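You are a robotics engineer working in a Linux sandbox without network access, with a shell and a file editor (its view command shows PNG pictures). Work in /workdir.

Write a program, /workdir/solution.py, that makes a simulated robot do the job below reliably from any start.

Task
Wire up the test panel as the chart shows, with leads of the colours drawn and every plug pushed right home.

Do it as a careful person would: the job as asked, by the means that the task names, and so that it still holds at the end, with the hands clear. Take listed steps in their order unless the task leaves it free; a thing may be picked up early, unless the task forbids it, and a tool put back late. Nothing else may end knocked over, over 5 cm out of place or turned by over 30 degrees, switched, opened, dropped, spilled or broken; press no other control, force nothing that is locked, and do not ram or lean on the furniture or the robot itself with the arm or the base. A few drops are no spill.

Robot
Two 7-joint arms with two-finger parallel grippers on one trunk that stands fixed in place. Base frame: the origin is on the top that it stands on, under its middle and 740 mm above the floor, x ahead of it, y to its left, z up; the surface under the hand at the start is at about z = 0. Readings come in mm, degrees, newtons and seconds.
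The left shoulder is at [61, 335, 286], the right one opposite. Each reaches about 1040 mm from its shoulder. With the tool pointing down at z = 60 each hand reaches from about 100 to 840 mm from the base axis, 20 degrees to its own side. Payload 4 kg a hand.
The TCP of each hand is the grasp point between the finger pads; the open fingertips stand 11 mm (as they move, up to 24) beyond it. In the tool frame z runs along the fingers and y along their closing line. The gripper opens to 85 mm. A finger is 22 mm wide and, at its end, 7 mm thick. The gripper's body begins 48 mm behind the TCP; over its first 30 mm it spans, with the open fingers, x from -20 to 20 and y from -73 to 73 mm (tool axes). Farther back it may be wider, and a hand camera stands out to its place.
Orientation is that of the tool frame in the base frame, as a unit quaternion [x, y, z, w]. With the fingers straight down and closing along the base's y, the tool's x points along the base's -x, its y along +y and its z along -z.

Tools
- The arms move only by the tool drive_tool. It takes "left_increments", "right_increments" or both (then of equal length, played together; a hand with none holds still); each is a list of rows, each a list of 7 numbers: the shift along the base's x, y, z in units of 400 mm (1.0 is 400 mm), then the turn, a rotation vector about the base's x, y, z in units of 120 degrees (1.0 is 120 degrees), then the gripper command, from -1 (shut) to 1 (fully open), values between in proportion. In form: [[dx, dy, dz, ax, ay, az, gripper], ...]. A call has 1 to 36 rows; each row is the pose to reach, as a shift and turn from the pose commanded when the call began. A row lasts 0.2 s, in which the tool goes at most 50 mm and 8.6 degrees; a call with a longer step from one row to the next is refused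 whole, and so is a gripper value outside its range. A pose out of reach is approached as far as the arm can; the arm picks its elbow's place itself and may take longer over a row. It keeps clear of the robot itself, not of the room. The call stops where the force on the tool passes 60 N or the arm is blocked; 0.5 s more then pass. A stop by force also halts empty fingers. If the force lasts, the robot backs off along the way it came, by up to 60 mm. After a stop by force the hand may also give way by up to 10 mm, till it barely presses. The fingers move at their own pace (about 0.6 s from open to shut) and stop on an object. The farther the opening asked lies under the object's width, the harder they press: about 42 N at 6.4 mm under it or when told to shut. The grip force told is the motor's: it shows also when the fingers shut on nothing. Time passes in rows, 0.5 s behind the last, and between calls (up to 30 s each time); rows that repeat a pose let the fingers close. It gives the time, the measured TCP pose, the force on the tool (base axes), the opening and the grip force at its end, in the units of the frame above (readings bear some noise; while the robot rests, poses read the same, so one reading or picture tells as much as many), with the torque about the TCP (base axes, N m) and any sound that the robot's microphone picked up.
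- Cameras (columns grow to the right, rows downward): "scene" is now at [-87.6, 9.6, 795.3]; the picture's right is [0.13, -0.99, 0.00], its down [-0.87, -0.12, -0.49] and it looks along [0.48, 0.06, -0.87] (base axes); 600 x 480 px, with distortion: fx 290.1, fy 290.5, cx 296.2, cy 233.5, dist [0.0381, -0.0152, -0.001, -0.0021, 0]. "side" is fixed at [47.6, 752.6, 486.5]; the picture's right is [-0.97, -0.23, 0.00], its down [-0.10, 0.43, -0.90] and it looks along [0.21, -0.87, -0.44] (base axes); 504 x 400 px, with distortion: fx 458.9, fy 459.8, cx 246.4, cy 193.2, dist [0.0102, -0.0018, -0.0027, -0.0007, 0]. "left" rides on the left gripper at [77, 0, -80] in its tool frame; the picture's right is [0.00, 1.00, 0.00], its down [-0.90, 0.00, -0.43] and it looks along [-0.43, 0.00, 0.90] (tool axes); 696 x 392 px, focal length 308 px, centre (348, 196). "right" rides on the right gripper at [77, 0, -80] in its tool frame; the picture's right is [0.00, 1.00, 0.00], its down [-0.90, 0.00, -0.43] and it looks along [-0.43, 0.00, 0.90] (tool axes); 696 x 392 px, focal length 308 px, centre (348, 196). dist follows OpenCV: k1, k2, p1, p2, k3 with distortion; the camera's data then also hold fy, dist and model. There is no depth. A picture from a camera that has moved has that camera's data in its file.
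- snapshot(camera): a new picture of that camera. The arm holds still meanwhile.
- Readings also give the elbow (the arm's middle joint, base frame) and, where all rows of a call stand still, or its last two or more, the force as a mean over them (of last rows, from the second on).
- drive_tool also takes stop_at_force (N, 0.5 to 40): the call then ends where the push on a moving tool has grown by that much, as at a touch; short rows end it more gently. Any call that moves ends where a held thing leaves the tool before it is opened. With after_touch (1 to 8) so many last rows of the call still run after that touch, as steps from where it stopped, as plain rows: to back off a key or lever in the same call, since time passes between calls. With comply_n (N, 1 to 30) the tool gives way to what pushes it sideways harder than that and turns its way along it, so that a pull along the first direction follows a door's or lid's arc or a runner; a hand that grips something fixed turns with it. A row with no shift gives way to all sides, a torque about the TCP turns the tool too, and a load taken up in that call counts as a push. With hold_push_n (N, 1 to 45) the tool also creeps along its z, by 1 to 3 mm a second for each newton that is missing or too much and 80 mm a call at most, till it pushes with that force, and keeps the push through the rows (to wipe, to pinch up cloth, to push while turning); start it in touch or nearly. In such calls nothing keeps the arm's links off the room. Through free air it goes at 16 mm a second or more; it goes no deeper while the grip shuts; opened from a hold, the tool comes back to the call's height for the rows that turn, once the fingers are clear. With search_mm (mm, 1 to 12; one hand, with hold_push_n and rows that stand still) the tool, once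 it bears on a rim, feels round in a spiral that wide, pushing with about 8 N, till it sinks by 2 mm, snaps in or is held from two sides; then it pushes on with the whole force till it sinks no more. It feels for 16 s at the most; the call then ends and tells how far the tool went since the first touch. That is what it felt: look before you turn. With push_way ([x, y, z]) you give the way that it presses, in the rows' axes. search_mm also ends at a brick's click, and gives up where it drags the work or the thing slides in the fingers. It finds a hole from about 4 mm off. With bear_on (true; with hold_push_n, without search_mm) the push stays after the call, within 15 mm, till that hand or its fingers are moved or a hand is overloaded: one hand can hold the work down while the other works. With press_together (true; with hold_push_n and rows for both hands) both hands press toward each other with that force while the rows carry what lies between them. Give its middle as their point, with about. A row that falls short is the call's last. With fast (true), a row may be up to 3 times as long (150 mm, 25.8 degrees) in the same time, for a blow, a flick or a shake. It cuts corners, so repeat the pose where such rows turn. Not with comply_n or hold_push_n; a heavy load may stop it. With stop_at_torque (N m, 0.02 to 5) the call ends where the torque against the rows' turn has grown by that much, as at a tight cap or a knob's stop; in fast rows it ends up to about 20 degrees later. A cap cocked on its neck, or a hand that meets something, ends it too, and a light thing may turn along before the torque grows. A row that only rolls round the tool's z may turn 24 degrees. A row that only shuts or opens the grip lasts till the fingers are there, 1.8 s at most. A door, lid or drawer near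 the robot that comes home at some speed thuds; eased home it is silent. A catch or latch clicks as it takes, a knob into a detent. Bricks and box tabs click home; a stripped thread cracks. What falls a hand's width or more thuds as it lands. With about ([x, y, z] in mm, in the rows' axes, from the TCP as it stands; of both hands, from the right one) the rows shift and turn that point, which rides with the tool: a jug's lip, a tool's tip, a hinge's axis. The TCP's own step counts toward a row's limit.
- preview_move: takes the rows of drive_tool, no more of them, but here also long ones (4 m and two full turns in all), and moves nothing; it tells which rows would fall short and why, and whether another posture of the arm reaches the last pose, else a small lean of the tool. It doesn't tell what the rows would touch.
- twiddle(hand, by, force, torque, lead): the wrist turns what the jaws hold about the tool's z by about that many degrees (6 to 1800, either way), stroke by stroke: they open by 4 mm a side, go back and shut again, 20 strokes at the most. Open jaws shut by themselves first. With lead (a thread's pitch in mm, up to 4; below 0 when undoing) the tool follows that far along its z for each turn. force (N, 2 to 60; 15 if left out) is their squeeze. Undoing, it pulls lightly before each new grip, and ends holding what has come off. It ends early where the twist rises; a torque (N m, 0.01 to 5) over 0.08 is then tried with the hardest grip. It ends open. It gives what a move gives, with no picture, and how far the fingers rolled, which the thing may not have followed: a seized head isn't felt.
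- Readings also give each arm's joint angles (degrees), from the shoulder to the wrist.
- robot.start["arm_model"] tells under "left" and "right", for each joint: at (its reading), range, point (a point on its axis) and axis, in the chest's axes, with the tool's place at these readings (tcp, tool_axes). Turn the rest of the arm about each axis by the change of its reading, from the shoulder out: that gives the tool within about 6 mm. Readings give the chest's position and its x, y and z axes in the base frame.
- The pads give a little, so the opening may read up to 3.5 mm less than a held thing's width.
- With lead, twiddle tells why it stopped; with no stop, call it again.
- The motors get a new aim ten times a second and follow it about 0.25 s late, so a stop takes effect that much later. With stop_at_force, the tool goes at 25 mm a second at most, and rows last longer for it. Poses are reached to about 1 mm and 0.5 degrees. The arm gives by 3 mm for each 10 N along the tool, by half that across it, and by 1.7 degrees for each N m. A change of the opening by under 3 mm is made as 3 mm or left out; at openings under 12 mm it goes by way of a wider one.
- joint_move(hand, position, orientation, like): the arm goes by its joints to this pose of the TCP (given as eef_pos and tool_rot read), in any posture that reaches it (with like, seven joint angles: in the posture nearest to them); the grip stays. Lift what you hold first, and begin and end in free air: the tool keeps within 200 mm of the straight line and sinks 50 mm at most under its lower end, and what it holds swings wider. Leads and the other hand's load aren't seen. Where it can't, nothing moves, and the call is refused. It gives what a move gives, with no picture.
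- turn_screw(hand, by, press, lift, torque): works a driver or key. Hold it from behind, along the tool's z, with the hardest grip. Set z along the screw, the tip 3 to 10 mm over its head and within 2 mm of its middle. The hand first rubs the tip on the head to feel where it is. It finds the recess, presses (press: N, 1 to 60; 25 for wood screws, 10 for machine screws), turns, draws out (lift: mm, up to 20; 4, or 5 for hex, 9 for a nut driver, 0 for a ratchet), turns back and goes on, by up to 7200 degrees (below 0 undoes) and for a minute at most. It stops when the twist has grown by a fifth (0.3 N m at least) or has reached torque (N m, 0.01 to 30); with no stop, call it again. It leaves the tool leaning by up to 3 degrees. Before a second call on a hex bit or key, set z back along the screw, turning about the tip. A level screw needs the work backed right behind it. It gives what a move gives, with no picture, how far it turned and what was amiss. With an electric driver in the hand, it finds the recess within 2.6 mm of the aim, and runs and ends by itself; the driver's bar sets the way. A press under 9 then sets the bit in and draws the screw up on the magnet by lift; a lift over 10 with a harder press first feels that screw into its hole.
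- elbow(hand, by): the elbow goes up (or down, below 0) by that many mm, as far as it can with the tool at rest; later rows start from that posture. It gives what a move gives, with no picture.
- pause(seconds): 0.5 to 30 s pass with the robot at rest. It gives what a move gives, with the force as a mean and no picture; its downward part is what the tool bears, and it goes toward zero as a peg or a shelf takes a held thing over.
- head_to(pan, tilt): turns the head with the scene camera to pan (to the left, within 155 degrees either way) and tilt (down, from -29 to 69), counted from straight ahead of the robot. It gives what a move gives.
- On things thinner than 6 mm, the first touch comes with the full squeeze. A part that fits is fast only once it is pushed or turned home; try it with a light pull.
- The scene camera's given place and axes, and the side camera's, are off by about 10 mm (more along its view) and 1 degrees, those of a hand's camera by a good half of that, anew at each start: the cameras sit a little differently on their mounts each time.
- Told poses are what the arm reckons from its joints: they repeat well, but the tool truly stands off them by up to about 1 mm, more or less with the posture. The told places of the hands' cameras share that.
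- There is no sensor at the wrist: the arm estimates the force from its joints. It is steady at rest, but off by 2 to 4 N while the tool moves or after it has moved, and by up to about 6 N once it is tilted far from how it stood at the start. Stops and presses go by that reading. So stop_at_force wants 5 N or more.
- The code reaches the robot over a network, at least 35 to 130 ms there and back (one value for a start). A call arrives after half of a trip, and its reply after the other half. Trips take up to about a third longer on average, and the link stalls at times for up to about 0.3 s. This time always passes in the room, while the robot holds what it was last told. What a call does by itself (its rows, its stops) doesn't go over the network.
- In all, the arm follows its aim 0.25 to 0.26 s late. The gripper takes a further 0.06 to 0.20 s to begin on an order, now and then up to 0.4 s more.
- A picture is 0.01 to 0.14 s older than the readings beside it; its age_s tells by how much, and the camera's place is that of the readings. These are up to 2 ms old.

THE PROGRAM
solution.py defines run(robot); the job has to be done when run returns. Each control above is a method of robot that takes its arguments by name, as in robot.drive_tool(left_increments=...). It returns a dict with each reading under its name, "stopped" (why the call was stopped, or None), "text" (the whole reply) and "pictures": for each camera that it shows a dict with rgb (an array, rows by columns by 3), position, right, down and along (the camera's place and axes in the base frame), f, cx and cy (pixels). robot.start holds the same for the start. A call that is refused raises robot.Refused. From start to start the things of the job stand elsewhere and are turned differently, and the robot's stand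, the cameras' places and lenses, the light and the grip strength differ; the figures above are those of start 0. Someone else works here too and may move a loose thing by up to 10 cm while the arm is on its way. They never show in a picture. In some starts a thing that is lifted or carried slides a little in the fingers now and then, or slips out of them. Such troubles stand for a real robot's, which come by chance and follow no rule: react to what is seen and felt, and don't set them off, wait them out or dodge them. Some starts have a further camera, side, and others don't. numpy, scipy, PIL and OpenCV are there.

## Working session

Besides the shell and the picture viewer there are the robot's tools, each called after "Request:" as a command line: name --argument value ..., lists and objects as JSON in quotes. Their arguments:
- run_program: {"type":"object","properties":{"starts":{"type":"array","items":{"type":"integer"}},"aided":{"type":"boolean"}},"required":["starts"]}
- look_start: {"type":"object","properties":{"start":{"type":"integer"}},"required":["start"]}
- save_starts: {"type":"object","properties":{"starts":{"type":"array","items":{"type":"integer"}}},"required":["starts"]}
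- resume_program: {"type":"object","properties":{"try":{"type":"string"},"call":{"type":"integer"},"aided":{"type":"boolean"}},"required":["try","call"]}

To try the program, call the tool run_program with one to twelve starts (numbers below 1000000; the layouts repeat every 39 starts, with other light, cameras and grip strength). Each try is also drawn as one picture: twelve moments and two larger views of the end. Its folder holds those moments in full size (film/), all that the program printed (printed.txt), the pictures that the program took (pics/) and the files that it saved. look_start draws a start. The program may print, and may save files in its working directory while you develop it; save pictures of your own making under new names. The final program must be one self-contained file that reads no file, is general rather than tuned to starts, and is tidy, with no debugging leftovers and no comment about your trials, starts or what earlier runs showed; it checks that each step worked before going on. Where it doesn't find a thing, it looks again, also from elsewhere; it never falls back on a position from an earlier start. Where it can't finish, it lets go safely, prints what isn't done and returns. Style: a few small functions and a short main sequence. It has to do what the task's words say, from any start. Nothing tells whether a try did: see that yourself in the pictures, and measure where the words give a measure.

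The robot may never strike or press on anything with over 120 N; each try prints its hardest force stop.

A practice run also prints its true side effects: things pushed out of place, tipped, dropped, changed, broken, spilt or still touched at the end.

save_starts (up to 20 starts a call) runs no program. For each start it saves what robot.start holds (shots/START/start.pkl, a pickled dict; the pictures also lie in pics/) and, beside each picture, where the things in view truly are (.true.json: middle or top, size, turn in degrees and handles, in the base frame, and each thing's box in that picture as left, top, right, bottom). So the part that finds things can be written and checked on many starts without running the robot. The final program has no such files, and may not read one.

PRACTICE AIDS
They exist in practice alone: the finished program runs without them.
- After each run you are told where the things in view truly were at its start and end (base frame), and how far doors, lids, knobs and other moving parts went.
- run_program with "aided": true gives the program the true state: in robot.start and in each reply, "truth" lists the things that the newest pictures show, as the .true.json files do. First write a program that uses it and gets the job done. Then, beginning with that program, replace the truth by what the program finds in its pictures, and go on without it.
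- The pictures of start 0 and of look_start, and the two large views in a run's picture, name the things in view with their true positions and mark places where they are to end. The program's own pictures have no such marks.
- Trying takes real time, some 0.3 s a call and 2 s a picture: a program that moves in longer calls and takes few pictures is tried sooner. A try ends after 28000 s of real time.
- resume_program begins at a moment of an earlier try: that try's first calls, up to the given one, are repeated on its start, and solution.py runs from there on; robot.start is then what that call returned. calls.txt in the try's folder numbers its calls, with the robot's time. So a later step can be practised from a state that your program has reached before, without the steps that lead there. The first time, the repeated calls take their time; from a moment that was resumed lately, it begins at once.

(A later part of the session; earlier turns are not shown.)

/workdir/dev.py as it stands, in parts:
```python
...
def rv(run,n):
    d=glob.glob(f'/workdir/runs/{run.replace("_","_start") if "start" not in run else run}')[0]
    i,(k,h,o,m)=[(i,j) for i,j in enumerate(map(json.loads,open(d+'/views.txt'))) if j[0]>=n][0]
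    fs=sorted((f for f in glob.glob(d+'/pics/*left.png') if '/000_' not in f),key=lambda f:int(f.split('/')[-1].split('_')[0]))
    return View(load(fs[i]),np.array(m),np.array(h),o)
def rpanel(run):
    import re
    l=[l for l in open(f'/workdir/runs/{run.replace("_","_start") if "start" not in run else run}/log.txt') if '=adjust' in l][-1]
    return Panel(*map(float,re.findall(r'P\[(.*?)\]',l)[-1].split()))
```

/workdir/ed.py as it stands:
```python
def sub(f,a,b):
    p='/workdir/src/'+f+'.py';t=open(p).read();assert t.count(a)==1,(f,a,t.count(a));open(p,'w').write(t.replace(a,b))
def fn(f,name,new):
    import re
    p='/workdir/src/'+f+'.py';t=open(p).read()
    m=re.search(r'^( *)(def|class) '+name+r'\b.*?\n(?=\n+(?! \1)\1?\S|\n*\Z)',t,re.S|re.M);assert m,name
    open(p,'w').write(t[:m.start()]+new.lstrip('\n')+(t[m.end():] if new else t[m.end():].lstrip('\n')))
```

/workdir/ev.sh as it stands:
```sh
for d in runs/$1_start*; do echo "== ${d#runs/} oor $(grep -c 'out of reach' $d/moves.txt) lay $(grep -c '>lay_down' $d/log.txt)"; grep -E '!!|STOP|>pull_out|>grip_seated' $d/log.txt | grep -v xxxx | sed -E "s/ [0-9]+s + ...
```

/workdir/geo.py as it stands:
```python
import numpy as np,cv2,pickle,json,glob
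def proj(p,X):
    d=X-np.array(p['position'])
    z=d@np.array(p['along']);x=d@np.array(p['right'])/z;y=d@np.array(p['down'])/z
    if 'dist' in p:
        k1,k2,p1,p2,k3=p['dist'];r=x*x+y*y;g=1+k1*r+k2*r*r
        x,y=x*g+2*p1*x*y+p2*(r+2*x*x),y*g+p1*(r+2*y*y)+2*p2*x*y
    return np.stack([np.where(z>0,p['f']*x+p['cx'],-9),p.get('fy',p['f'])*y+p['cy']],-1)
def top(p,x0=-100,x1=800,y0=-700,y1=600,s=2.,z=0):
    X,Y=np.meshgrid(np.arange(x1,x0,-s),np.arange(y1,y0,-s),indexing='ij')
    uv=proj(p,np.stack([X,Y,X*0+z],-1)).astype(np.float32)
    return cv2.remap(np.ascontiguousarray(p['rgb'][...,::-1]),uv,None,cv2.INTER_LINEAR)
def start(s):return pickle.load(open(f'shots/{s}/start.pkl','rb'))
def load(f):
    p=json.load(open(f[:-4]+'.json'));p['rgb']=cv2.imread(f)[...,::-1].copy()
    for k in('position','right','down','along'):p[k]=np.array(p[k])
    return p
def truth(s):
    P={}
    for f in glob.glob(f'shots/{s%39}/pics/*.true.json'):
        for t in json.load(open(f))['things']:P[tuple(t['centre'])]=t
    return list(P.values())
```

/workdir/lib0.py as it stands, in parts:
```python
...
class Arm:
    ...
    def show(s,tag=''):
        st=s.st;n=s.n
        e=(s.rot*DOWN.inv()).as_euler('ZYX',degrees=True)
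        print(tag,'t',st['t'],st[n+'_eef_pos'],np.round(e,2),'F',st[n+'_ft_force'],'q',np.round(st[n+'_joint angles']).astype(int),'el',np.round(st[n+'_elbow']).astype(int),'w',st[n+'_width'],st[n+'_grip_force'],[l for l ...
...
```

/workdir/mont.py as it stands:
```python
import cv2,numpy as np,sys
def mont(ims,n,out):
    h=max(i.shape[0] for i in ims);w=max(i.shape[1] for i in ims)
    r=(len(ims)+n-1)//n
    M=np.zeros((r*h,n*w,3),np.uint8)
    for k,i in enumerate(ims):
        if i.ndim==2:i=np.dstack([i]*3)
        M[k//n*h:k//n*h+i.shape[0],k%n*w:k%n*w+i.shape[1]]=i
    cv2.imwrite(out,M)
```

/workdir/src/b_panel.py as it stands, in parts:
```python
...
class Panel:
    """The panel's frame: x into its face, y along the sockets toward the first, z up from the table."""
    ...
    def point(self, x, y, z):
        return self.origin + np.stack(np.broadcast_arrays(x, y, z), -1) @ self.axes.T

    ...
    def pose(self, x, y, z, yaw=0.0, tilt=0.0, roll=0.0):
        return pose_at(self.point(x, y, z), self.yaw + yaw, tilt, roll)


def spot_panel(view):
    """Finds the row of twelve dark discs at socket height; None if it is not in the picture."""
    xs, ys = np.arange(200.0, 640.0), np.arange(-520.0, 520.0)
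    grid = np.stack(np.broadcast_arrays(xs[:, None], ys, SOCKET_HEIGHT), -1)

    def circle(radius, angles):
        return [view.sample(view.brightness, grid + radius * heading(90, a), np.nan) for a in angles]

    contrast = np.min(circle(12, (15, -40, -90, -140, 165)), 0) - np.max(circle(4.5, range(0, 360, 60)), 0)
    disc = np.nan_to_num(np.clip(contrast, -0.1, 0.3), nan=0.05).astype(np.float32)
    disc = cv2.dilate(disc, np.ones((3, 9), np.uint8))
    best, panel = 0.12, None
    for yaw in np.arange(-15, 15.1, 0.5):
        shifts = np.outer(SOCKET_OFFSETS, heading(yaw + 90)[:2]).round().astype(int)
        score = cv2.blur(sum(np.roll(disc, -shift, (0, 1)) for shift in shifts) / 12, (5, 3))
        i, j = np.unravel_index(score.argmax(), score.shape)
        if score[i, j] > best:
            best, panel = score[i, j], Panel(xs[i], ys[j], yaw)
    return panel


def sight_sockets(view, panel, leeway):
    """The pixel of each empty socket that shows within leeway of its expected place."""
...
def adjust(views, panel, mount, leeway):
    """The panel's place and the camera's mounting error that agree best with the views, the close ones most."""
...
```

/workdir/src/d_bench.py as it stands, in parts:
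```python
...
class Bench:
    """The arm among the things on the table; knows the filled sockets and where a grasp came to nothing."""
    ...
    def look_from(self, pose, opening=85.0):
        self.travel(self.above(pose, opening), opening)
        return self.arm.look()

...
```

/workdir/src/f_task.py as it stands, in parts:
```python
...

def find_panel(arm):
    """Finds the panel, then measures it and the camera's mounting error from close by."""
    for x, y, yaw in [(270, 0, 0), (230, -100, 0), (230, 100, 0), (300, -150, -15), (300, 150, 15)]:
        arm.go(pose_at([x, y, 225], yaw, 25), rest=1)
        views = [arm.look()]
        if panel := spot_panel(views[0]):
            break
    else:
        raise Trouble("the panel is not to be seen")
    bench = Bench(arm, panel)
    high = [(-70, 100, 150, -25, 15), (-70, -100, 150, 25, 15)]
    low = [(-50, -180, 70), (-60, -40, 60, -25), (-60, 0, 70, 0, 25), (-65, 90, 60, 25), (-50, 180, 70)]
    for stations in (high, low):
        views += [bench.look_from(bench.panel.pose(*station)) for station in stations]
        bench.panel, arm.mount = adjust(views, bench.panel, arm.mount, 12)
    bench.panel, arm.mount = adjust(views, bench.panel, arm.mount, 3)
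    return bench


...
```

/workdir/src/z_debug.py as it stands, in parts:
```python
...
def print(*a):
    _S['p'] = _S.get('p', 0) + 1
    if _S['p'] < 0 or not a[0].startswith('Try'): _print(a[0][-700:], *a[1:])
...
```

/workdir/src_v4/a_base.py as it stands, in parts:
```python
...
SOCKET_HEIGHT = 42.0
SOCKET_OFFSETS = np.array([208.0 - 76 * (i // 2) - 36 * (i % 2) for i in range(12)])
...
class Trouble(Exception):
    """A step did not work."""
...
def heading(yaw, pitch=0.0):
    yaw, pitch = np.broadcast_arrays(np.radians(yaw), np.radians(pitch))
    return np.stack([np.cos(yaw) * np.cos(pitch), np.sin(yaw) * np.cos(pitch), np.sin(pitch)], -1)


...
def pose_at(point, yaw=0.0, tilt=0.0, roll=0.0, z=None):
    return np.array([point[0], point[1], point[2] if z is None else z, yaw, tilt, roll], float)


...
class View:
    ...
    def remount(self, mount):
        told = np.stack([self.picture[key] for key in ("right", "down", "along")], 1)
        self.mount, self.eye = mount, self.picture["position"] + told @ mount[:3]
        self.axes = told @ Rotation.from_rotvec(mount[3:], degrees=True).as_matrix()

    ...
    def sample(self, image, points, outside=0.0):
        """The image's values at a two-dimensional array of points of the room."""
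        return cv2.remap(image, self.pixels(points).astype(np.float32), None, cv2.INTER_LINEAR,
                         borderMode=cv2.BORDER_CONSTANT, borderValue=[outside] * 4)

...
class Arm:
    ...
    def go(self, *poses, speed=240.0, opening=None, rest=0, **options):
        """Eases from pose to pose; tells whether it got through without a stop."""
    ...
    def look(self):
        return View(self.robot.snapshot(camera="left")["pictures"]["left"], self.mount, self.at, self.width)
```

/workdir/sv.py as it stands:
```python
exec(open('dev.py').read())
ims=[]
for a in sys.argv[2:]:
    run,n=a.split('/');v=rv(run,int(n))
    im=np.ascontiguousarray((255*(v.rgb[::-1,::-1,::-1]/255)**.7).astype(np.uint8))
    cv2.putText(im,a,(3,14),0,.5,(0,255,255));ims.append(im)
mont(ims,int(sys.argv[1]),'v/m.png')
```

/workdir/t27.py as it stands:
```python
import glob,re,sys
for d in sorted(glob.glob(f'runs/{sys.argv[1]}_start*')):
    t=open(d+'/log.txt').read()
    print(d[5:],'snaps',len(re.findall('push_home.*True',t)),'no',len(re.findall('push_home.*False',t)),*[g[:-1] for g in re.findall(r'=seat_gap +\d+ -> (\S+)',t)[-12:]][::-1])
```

```bash
cd /workdir; sh ev.sh 024 5; python t27.py 024; head -4 runs/024_start178/log.txt | cut -c1-220; grep -E '!!|>plug_|>park|>pick_up|STOP' runs/024_start155/log.txt | cut -c1-120 | head -24
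```

```text
== 024_start117 oor 0 lay 2
101 !! pick_up ('the fingers did not close on the red plug')
218 >grip_seated  1 5.92
== 024_start122 oor 0 lay 2
== 024_start124 oor 0 lay 2
== 024_start127 oor 0 lay 2
== 024_start138 oor 0 lay 3
== 024_start141 oor 0 lay 2
299 !! pick_up ('no yellow plug lies where one seemed to be')
504 STOP : it sank and bears again, or is held from two  [-1.5 -2.3 -0.5]
== 024_start153 oor 0 lay 2
== 024_start155 oor 0 lay 1
74 STOP :  changed by as much as w [0.8 0.8 3.4]
76 !! pick_up ('the fingers did not close on the red plug')
94 STOP :  changed by as much as w [2.9 -1.2 2.4]
96 !! pick_up ('the fingers did not close on the red plug')
182 STOP :  changed by as much as w [0.3 0.9 4.5]
== 024_start158 oor 0 lay 3
== 024_start164 oor 0 lay 2
210 STOP :  changed by as much as w [-1.0 1.4 1.5]
211 STOP : it sank and bears again, or is held from two  [-1.7 0.2 0.8]
327 STOP :  changed by as much as w [0.1 0.7 0.2]
328 STOP : it sank and bears again, or is held from two  [-2.2 -1.1 -0.4]
== 024_start178 oor 1 lay 5
432 >grip_seated  10 0.00
438 !! grip_seated ('socket 11 has lost its plug')
452 !! pick_up ('the hand cannot get at a blue plug')
492 !! pick_up ('no blue plug lies where one seemed to be')
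500 >pull_out  7
== 024_start186 oor 6 lay 5
357 STOP :  changed by as much as w [-0.4 1.0 -0.6]
358 STOP : it sank and bears again, or is held from two  [-1.8 -1.0 -1.9]
495 !! pick_up ('the arm did not get through: out of reach')
549 >pull_out  9
549 >grip_seated  9
024_start117 snaps 12 no 1 -0.2 -0.4 -0.0 -0.6 -0.1 -0.5 -0.4 -0.9 -0.3 -0.9 -1.0 -0.6
024_start122 snaps 12 no 0 -0.6 -0.7 -0.8 -0.7 -0.5 -0.6 -0.5 -0.7 -0.9 -0.5 -0.5 -1.1
024_start124 snaps 12 no 0 -0.4 -0.7 -0.6 -0.6 -0.3 -0.6 -0.6 -0.6 -0.2 -0.2 -0.1 -0.6
024_start127 snaps 12 no 0 -0.5 -0.5 0.3 -0.4 -0.1 -0.0 0.3 -0.6 -0.3 -0.2 -0.0 -0.2
024_start138 snaps 12 no 0 -0.7 -0.2 -0.1 -0.2 -0.4 -0.3 -0.1 -0.1 -0.0 -0.6 -0.3 -0.2
024_start141 snaps 12 no 0 -0.2 -0.4 -0.1 -0.4 -0.6 -0.0 -0.1 -0.1 -0.4 -0.2 -0.0 0.1
024_start153 snaps 12 no 0 -0.8 -0.4 -0.8 -0.5 -0.1 -0.5 -0.6 -0.6 -1.3 -0.9 -0.7 -0.8
024_start155 snaps 10 no 0 -0.4 -0.2 -0.4 -0.7 0.0 -0.3 -0.1 -0.1 -0.1 -0.3 -0.5 -0.1
024_start158 snaps 12 no 0 -0.6 -0.3 0.3 -0.4 0.2 -0.3 -0.1 -0.4 -0.4 -0.8 -0.3 -0.6
024_start164 snaps 12 no 0 -0.6 -0.4 -0.0 -0.7 -0.2 -0.5 -0.6 -0.7 -0.3 -0.6 -0.7 -0.6
024_start178 snaps 26 no 21 -0.4 -0.2 -0.3 -0.5 -0.5 -0.4 -0.3 -0.2 -0.5 -0.7 Non -0.3
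024_start186 snaps 13 no 0 -0.5 -0.5 -0.2 -0.5 -0.3 -0.4 -0.0 -0.3 -0.2 -0.4 -0.4 0.0
12 39s =adjust (v6 v9 v12) P[419.0 -175.0 0.0] [0.0 0.0 0.0 0.0 0.0 0.0] 12 -> (P[424.8 -175.9 0.1] [3.0 3.2 -12.8 -0.3 0.3 -0.2])
29 57s =adjust # P[424.8 -175.9 0.1] [3.0 3.2 -12.8 -0.3 0.3 -0.2] 12 -> (P[425.2 -175.6 0.0] [3.3 3.7 -13.0 -0.3 0.3 -0.2])
29 57s =adjust # P[425.2 -175.6 0.0] [3.3 3.7 -13.0 -0.3 0.3 -0.2] 3 -> (P[425.1 -175.6 0.0] [3.2 3.5 -13.0 -0.3 0.3 -0.2])
32 61s =chart_links v32 -> ((0 2 red) (1 4 red) (3 6 black) (5 8 yellow) (7 10 blue) (9 11 yellow))
38 65s >park   blue [232.5 163.9 5.6 18.0 0.0]
41 70s  >pick_up  blue [232.5 163.9 5.6 18.0 0.0]
61 123s >plug_first_end  0 red
67 131s  >pick_up  red [284.9 370.1 5.6 -18.0 0.0]
74 141s   STOP : the force on the tool changed by as much as w [0.8 0.8 3.4]
76 143s  !! pick_up Trouble('the fingers did not close on the red plug')
81 152s >plug_first_end  0 red
87 160s  >pick_up  red [279.8 354.2 5.6 -6.0 0.0]
94 169s   STOP : the force on the tool changed by as much as w [2.9 -1.2 2.4]
96 171s  !! pick_up Trouble('the fingers did not close on the red plug')
101 181s >plug_first_end  0 red
107 188s  >pick_up  red [294.0 29.4 5.6 6.0 0.0]
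136 244s >plug_second_end  0 2 [274.8 87.6 5.6] #
139 247s  >pick_up  red [287.8 83.1 5.6 -54.0 0.0]
169 288s >plug_first_end  1 red
175 297s  >pick_up  red [285.3 368.7 5.6 -24.0 0.0]
182 307s   STOP : the force on the tool changed by as much as w [0.3 0.9 4.5]
184 309s   STOP : the held thing left the tool; the commanded p [-0.3 0.9 1.9]
184 309s  !! pick_up Trouble('the fingers did not close on the red plug')
189 320s >plug_first_end  1 red
210 352s  >pick_up  red [273.0 355.0 5.6 174.0 0.0]
222 380s   STOP : the force on the tool changed by as much as w [-0.6 -1.0 4.8]
224 382s  !! pick_up Trouble('the fingers did not close on the red plug')
229 391s >plug_first_end  1 red
```

```bash
cd /workdir && rm -f v/m.png; python sv.py 2 024_178/5 024_178/8 024_178/11 024_178/26; ls v/m.png
```

```text
v/m.png
```

View /workdir/v/m.png

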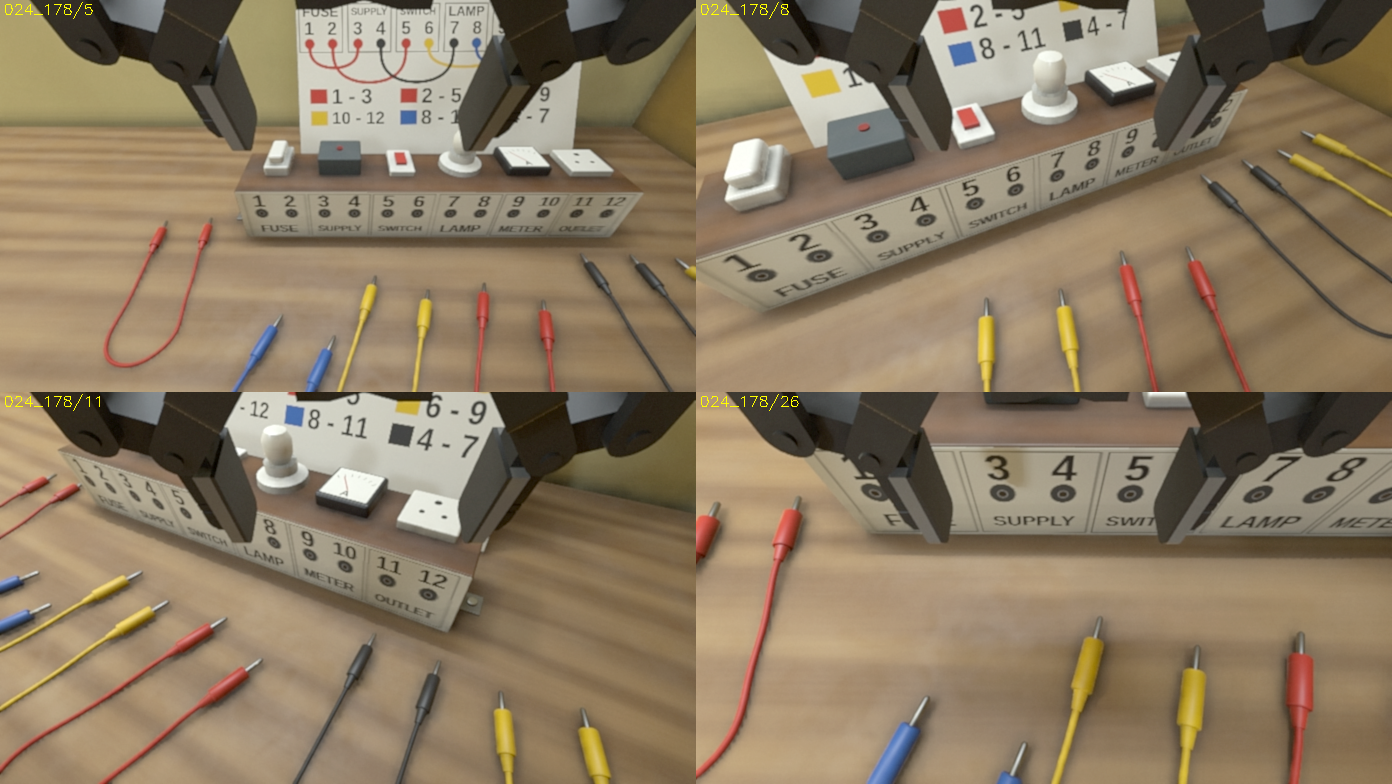

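```bash
cd /workdir && python - <<'E'
from dev import *
view=rv('024_178',5)
xs, ys = np.arange(200.0, 640.0), np.arange(-520.0, 520.0)
grid = np.stack(np.broadcast_arrays(xs[:, None], ys, SOCKET_HEIGHT), -1)
circle=lambda radius, angles:[view.sample(view.brightness, grid + radius * heading(90, a), np.nan) for a in angles]
contrast = np.min(circle(12, (15, -40, -90, -140, 165)), 0) - np.max(circle(4.5, range(0, 360, 60)), 0)
d=cv2.dilate(np.nan_to_num(contrast,nan=.05).astype(np.float32),np.ones((3,9),np.uint8))
for y in (-99,-175):
  for x in (416,419,422):print(x,y,d[x-200,(y+520+SOCKET_OFFSETS).astype(int)])
P=rpanel('024_178')
vs=[rv('024_178',n) for n in (5,8,11,14,17,21,24,28)]
for v in vs:v.remount(np.array([3.2,3.5,-13,-.3,.3,-.2]))
for k in (-76,0,76,152):
    p=Panel(*P.point(0,k,0)[:2],P.yaw);print(k,[len(sight_sockets(v,p,3)) for v in vs],len(set().union(*[sight_sockets(v,p,3) for v in vs])))
E
awk '$1>=68 && $1<=76 || $1>=92 && $1<=96' runs/024_start155/moves.txt | cut -c1-140; sed -n '/^67 /,/^76 /p' runs/024_start155/log.txt | cut -c1-150 | tail -5; rm -f v/m.png; python sv.py 2 024_155/70 024_155/73 024_155/93 024_155/181
```

```text
416 -99 [-0.89 -0.72 -0.02  0.52  0.76  0.83  0.83  0.86  0.85  0.75  0.29 -0.03]
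419 -99 [-0.46 -0.35  0.05  0.54  0.86  0.87  0.84  0.81  0.77  0.69  0.5   0.15]
422 -99 [-0.51 -0.52 -0.18  0.06  0.14  0.1   0.05  0.03 -0.01 -0.07 -0.07 -0.15]
416 -175 [-0.02  0.52  0.76  0.83  0.83  0.86  0.85  0.75  0.29 -0.03 -0.1   0.05]
419 -175 [ 0.05  0.54  0.86  0.87  0.84  0.81  0.77  0.69  0.5   0.15 -0.11 -0.01]
422 -175 [-0.18  0.06  0.14  0.1   0.05  0.03 -0.01 -0.07 -0.07 -0.15 -0.02 -0.  ]
-76 [8, 5, 6, 2, 6, 5, 3, 3] 8
0 [10, 7, 8, 2, 6, 7, 4, 5] 10
76 [12, 9, 10, 2, 6, 7, 4, 5] 12
152 [10, 9, 8, 2, 4, 6, 4, 5] 10
68 135s [284.6 370.0 70.6 -17.8 -1.0 -0.3] F [0.3 -1.0 1.4] w 49.90 q -62 62 -96 140 -114 -73 -58
69 136s [284.6 370.1 70.7 -17.8 -1.0 -0.3] F [0.3 -1.0 1.3] w 49.90 q -62 62 -96 140 -114 -73 -58
71 138s [281.9 374.2 50.6 -20.2 0.0 -7.3] F [1.0 -0.3 1.6] w 17.90 q -69 70 -95 139 -112 -73 -48
72 139s [282.0 373.4 27.8 -20.2 0.0 -7.2] F [1.9 0.6 2.2] w 17.90 q -68 73 -91 141 -107 -72 -50
74 141s [281.1 372.0 14.5 -20.2 0.0 -7.2] F [0.8 0.8 3.4] w 17.90 q -67 74 -89 141 -104 -71 -52 stopped in row 4 (left hand): the force on t
75 142s [280.9 371.9 15.4 -20.2 -0.0 -7.1] F [0.7 1.0 0.8] w 17.90 q -67 74 -89 141 -104 -71 -52
76 143s [281.1 371.9 15.9 -20.2 -0.0 -7.1] F [0.9 1.1 2.6] w 0.00 q -67 74 -89 141 -104 -71 -52
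92 167s [274.8 355.4 26.8 -3.5 -8.0 0.3] F [2.0 0.2 -0.9] w 24.60 q -46 44 -59 139 -120 -43 -59
94 169s [272.8 356.3 17.3 -3.6 -7.9 0.6] F [2.9 -1.2 2.4] w 24.60 q -44 45 -57 140 -116 -42 -62 stopped in row 4 (left hand): the force on t
95 170s [273.2 355.3 18.3 -3.5 -8.0 0.3] F [3.1 -0.4 0.1] w 24.60 q -45 45 -58 140 -117 -42 -62
96 171s [273.2 355.4 18.3 -3.5 -8.0 0.3] F [3.1 -0.4 0.1] w 0.00 q -45 45 -58 140 -117 -42 -62
70 136s   =fit_plug v70 red [286.4 370.1 5.6 -18.0 0.0] (8 8 0.70 15 2) -> ([286.9 369.1 5.6 -20.3 -1.3] 1.00)
70 136s   =fit_plug v70 red [286.4 370.1 5.6 162.0 0.0] (8 8 0.70 15 2) -> ([285.7 369.6 5.6 158.4 -0.2] 0.57)
73 139s   =fit_plug v73 red [286.9 369.1 5.6 -20.3 -1.3] (4 4 0.50 8 3) -> ([286.8 368.9 5.5 -20.5 0.1] 0.99)
74 141s   STOP : the force on the tool changed by as much as w [0.8 0.8 3.4]
76 143s  !! pick_up Trouble('the fingers did not close on the red plug')
```

View /workdir/v/m.png

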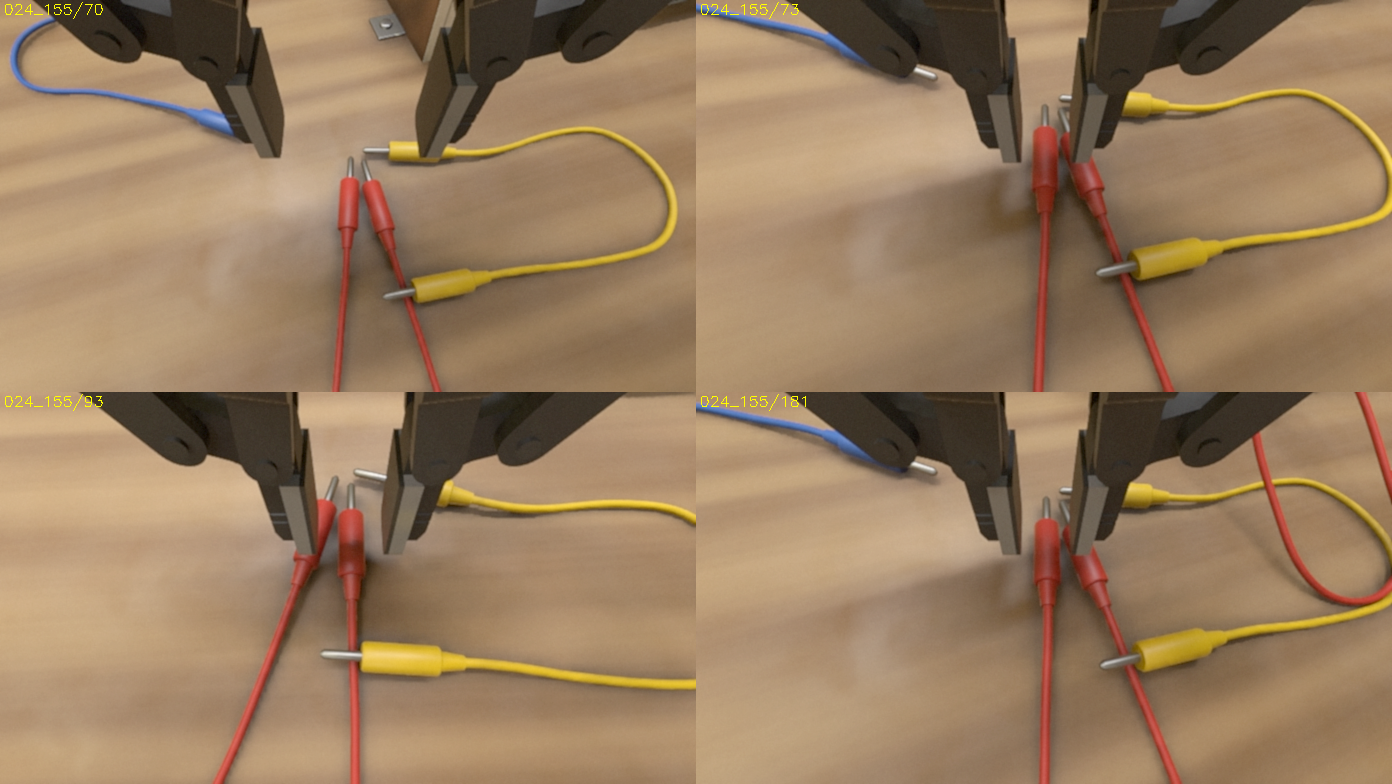

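```bash
cd /workdir && sed -n '/^9[0-9] /,/^101 /p' runs/024_start117/log.txt | grep -v '8 8 0.70' | cut -c1-140 | tail -4; awk '$1>=98 && $1<=101' runs/024_start117/moves.txt | cut -c1-130; grep -E '^(17[5-9]|18[0-9]|19[0-9]|20[0-9]|21[0-8]) ' runs/024_start117/log.txt | grep -E 'pick_up|enter|push|seat' | cut -c1-110; echo; grep -E '^(29[0-9]) ' runs/024_start141/log.txt | grep -v '8 8 0.70'| cut -c1-150; echo; grep 'out of reach' runs/024_start186/moves.txt | cut -c1-210; grep -E '^(48[0-9]|49[0-9]|5[0-4][0-9]) ' runs/024_start186/log.txt | grep -E '>pick|!!|>plug_' | cut -c1-110
```

```text
93 189s  =roomiest  # [275.0 52.9 0.0] # 45 -> [275.0 67.9 5.6 -64.6 0.0]
93 189s  >pick_up  red [234.2 302.9 5.6 18.0 0.0]
99 197s   =fit_plug v99 red [235.5 302.6 5.8 16.6 -0.4] (4 4 0.50 8 3) -> ([235.3 302.3 5.8 16.9 -0.4] 0.96)
101 200s  !! pick_up Trouble('the fingers did not close on the red plug')
98 197s [230.7 296.1 29.7 16.8 -7.8 12.8] F [-1.0 -1.0 2.1] w 18.10 q -23 51 -67 141 -119 -56 -110
100 199s [227.0 297.9 12.5 16.8 -7.8 12.7] F [-2.6 -2.7 9.9] w 19.60 q -21 53 -63 142 -114 -53 -114
101 200s [227.6 299.0 16.2 16.7 -7.5 13.0] F [-2.0 -1.0 23.0] w 0.00 q -21 52 -64 142 -115 -53 -114
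183 330s  >pick_up  red [230.4 281.7 5.6 36.0 0.0]
192 343s  =pick_up -> (red [7.0 0.1 -4.4 0.2 3.3] True)
195 369s  >enter_socket  (red [7.0 0.1 -4.4 0.2 3.3] True) 1
200 378s  =enter_socket -> (True (red [7.0 0.1 -4.4 0.2 3.3] True))
214 394s  =push_home  -> False
218 398s  =seat_gap  1 -> 5.92
218 398s  >grip_seated  1 5.92

292 524s  survey yel(38 -349 -36 98)
295 530s  survey yel(71 -302 -36 99) yel(35 -349 -36 99)
295 530s  =roomiest  # [224.6 -133.7 0.0] # 45 -> [224.6 -133.7 5.6 -62.8 0.0]
295 530s  >pick_up  yellow [336.4 -330.2 5.6 150.0 0.0]
299 547s  !! pick_up Trouble('no yellow plug lies where one seemed to be')
299 547s >let_go 

494 859s [266.4 -330.3 98.7 -176.7 -10.3 1.3] F [-1.7 -1.0 -0.8] w 44.50 q 62 70 -60 41 -116 -87 79 left hand out of reach, approached as far as the arm can: row 4 (row 4: the arm would meet the other arm; shor
509 893s [266.9 -330.1 90.8 -176.4 -10.6 1.1] F [-1.4 -1.7 0.8] w 43.90 q 64 69 -54 42 -120 -85 80 left hand out of reach, approached as far as the arm can: row 4 (row 4: the arm would meet the other arm; short
513 898s [270.8 -332.1 241.9 -176.5 -11.7 6.2] F [-1.3 -0.9 -0.3] w 43.90 q 65 59 -56 33 -121 -94 86 left hand out of reach, approached as far as the arm can: row 4 (row 4: the arm would meet the other arm; sho
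524 928s [266.6 -329.4 94.5 -176.0 -10.3 1.7] F [-0.6 -1.2 -1.3] w 44.50 q 63 69 -55 43 -120 -85 79 left hand out of reach, approached as far as the arm can: row 4 (row 4: the arm would meet the other arm; shor
539 962s [265.6 -329.3 93.7 -176.9 -10.5 1.1] F [-0.3 -0.6 0.9] w 44.50 q 63 69 -54 42 -120 -85 80 left hand out of reach, approached as far as the arm can: row 4 (row 4: the arm would meet the other arm; short
543 967s [269.7 -331.3 241.3 -176.9 -11.2 5.6] F [-2.8 0.2 0.9] w 44.50 q 65 60 -57 32 -121 -95 87 left hand out of reach, approached as far as the arm can: row 4 (row 4: the arm would meet the other arm; short
486 841s >plug_second_end  9 11 [265.6 -351.9 5.6] ([264.2 415.7 5.6 -156.0 0.0] [465.2 421.7 5.6 -6.0 0.0] [4
489 844s  >pick_up  yellow [274.5 -333.5 5.6 -36.0 0.0]
495 859s  !! pick_up Trouble('the arm did not get through: out of reach')
501 874s >plug_second_end  9 11 [265.6 -351.9 5.6] ([264.2 415.7 5.6 -156.0 0.0] [465.2 421.7 5.6 -6.0 0.0] [4
504 878s  >pick_up  yellow [275.5 -333.8 5.6 -36.0 0.0]
510 894s  !! pick_up Trouble('the arm did not get through: out of reach')
516 908s >plug_second_end  9 11 [265.6 -351.9 5.6] ([264.2 415.7 5.6 -156.0 0.0] [465.2 421.7 5.6 -6.0 0.0] [4
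519 913s  >pick_up  yellow [274.8 -333.0 5.6 -36.0 0.0]
525 928s  !! pick_up Trouble('the arm did not get through: out of reach')
531 943s >plug_second_end  9 11 [265.6 -351.9 5.6] ([264.2 415.7 5.6 -156.0 0.0] [465.2 421.7 5.6 -6.0 0.0] [4
534 948s  >pick_up  yellow [274.3 -333.2 5.6 -36.0 0.0]
540 963s  !! pick_up Trouble('the arm did not get through: out of reach')
546 978s >plug_first_end  9 yellow
```

```bash
cd /workdir && cp -r src src_v5 && python - <<'E'
from ed import *
sub('b_panel','''    for yaw in np.arange(-15, 15.1, 0.5):
        shifts = np.outer(SOCKET_OFFSETS, heading(yaw + 90)[:2]).round().astype(int)
''','''    for yaw, scale in product(np.arange(-15, 15.1, 0.5), np.linspace(0.95, 1.05, 5)):
        shifts = np.outer(scale * SOCKET_OFFSETS, heading(yaw + 90)[:2]).round().astype(int)
''')
fn('f_task','find_panel','''
def measure_panel(bench, first_view):
    """Measures the panel and the camera's mounting error from close by; both end sockets have to show."""
    arm, views = bench.arm, [first_view]
    high = [(-70, 100, 150, -25, 15), (-70, -100, 150, 25, 15)]
    low = [(-50, -180, 70), (-60, -40, 60, -25), (-60, 0, 70, 0, 25), (-65, 90, 60, 25), (-50, 180, 70)]
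    for stations, leeway in ((high, 14), (low, 12), ([], 3)):
        views += [bench.look_from(bench.panel.pose(*station)) for station in stations]
        bench.panel, arm.mount = adjust(views, bench.panel, arm.mount, leeway)
    if not {0, 11} <= {index for view in views for index in sight_sockets(view, bench.panel, 3)}:
        raise Trouble("the row of sockets does not end where it seemed to")
    return bench


def find_panel(arm):
    for x, y, yaw in [(270, 0, 0), (230, -100, 0), (230, 100, 0), (300, -150, -15), (300, 150, 15)]:
        arm.go(pose_at(arm.aim, *arm.aim[3:], z=225), pose_at([x, y, 225], yaw, 25), rest=1)
        view = arm.look()
        if panel := spot_panel(view):
            with suppress(Trouble):
                return measure_panel(Bench(arm, panel), view)
    raise Trouble("the panel is not to be seen")
''')
E
cat > t35.py <<'E'
from dev import *
from multiprocessing import Pool
import inspect
def scores(view):
    xs, ys = np.arange(200.0, 640.0), np.arange(-520.0, 520.0)
    grid = np.stack(np.broadcast_arrays(xs[:, None], ys, SOCKET_HEIGHT), -1)
    circle=lambda radius, angles:[view.sample(view.brightness, grid + radius * heading(90, a), np.nan) for a in angles]
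    contrast = np.min(circle(12, (15, -40, -90, -140, 165)), 0) - np.max(circle(4.5, range(0, 360, 60)), 0)
    disc = cv2.dilate(np.nan_to_num(np.clip(contrast, -0.1, 0.3), nan=0.05).astype(np.float32), np.ones((3, 9), np.uint8))
    S=np.max([cv2.blur(sum(np.roll(disc,-s,(0,1)) for s in np.outer(k*SOCKET_OFFSETS,heading(yaw+90)[:2]).round().astype(int))/12,(5,3)) for yaw,k in product(np.arange(-3,3.1,.5),np.linspace(.95,1.05,5))],0)
    i,j=np.unravel_index(S.argmax(),S.shape);b=S[i,j];S[:,max(j-15,0):j+15]=0
    return xs[i],ys[j],b,S.max()
def one(d):
    run=d[5:]
    try:P=rpanel(run)
    except Exception:return ''
    x,y,b,c=scores(rv(run,1));s='%s d(%.0f %.0f) %.2f/%.2f'%(run[9:],x-P.origin[0],y-P.origin[1],b,c)
    if run[:3]>='021':
        L=[json.loads(l) for l in open(d+'/views.txt')];vs=[rv(run,l[0]) for l in L[:8]]
        for v in vs:v.remount(np.array(L[9][3]))
        seen=[i for v in vs for i in sight_sockets(v,P,3)];s+=' e%d,%d'%(seen.count(0),seen.count(11))
    return s+';'
if __name__=='__main__':
    print(*Pool(2).map(one,sorted(glob.glob('runs/018_*')+glob.glob('runs/02[014]_*')+glob.glob('runs/01[024]_*'))))
E
time python t35.py
```

```text
1 d(16 -2) 0.30/0.28; 13 d(1 0) 0.30/0.27; 21 d(-3 -1) 0.30/0.27; 22 d(2 -7) 0.30/0.27; 3 d(1 -9) 0.30/0.27; 30 d(-2 -2) 0.30/0.28; 37 d(1 -4) 0.30/0.27; 8 d(-10 -6) 0.30/0.28; 12 d(2 -5) 0.30/0.28; 19 d(-7 -4) 0.30/0.28; 20 d(-7 -5) 0.30/0.27; 29 d(-4 4) 0.30/0.27; 36 d(-11 -12) 0.30/0.28; 47 d(10 -6) 0.30/0.28;  54 d(-5 -2) 0.30/0.27; 61 d(11 -13) 0.30/0.28; 69 d(-4 -6) 0.30/0.28; 17 d(-2 -9) 0.30/0.27; 18 d(-8 -4) 0.30/0.27; 2 d(-8 2) 0.30/0.27; 4 d(-4 -2) 0.30/0.27; 47 d(10 -7) 0.30/0.28; 5 d(-6 -5) 0.30/0.27; 68 d(-10 -2) 0.30/0.27; 69 d(-5 -7) 0.30/0.28; 100 d(-4 4) 0.30/0.27; 101 d(-10 -4) 0.30/0.27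; 102 d(-3 4) 0.30/0.27; 103 d(-1 -7) 0.30/0.27; 107 d(4 -10) 0.30/0.27; 108 d(5 6) 0.30/0.28; 80 d(2 -11) 0.30/0.27; 86 d(1 8) 0.30/0.27; 91 d(-2 -2) 0.30/0.27; 93 d(-1 12) 0.30/0.28; 123 d(-7 -3) 0.30/0.27; 126 d(0 -2) 0.30/0.27; 128 d(-2 -11) 0.30/0.27; 131 d(-2 -5) 0.30/0.27; 133 d(-3 1) 0.30/0.27; 143 d(-4 3) 0.30/0.27; 144 d(6 -2) 0.30/0.27; 145 d(8 2) 0.30/0.27; 148 d(3 -7) 0.30/0.28; 149 d(-0 4) 0.30/0.28; 150 d(-4 1) 0.30/0.27; 151 d(2 -2) 0.30/0.27; 119 d(4 4) 0.30/0.27 e4,4; 125 d(-4 1) 0.30/0.27 e5,5; 130 d(-0 -7) 0.30/0.27 e4,4; 132 d(-1 -5) 0.30/0.27 e4,4; 139 d(-7 -1) 0.30/0.27 e4,4; 146 d(3 -3) 0.30/0.27 e4,4; 147 d(-1 1) 0.30/0.28 e4,3; 35 d(-3 -6) 0.30/0.27 e4,4; 117 d(1 -5) 0.30/0.27 e4,4; 122 d(-5 -2) 0.30/0.27 e4,4; 124 d(5 2) 0.30/0.27 e4,4; 127 d(-3 -4) 0.30/0.27 e4,4; 138 d(-5 -2) 0.30/0.27 e4,4; 141 d(0 -4) 0.30/0.27 e4,4; 153 d(-8 -1) 0.30/0.28 e4,4; 155 d(-6 -1) 0.30/0.27 e4,4; 158 d(1 -6) 0.30/0.27 e4,4; 164 d(2 10) 0.30/0.27 e4,5; 178 d(-9 73) 0.30/0.28 e5,0; 186 d(-2 -15) 0.28/0.27 e4,3;
real	0m15.384s
user	0m23.905s
sys	0m5.468s
```

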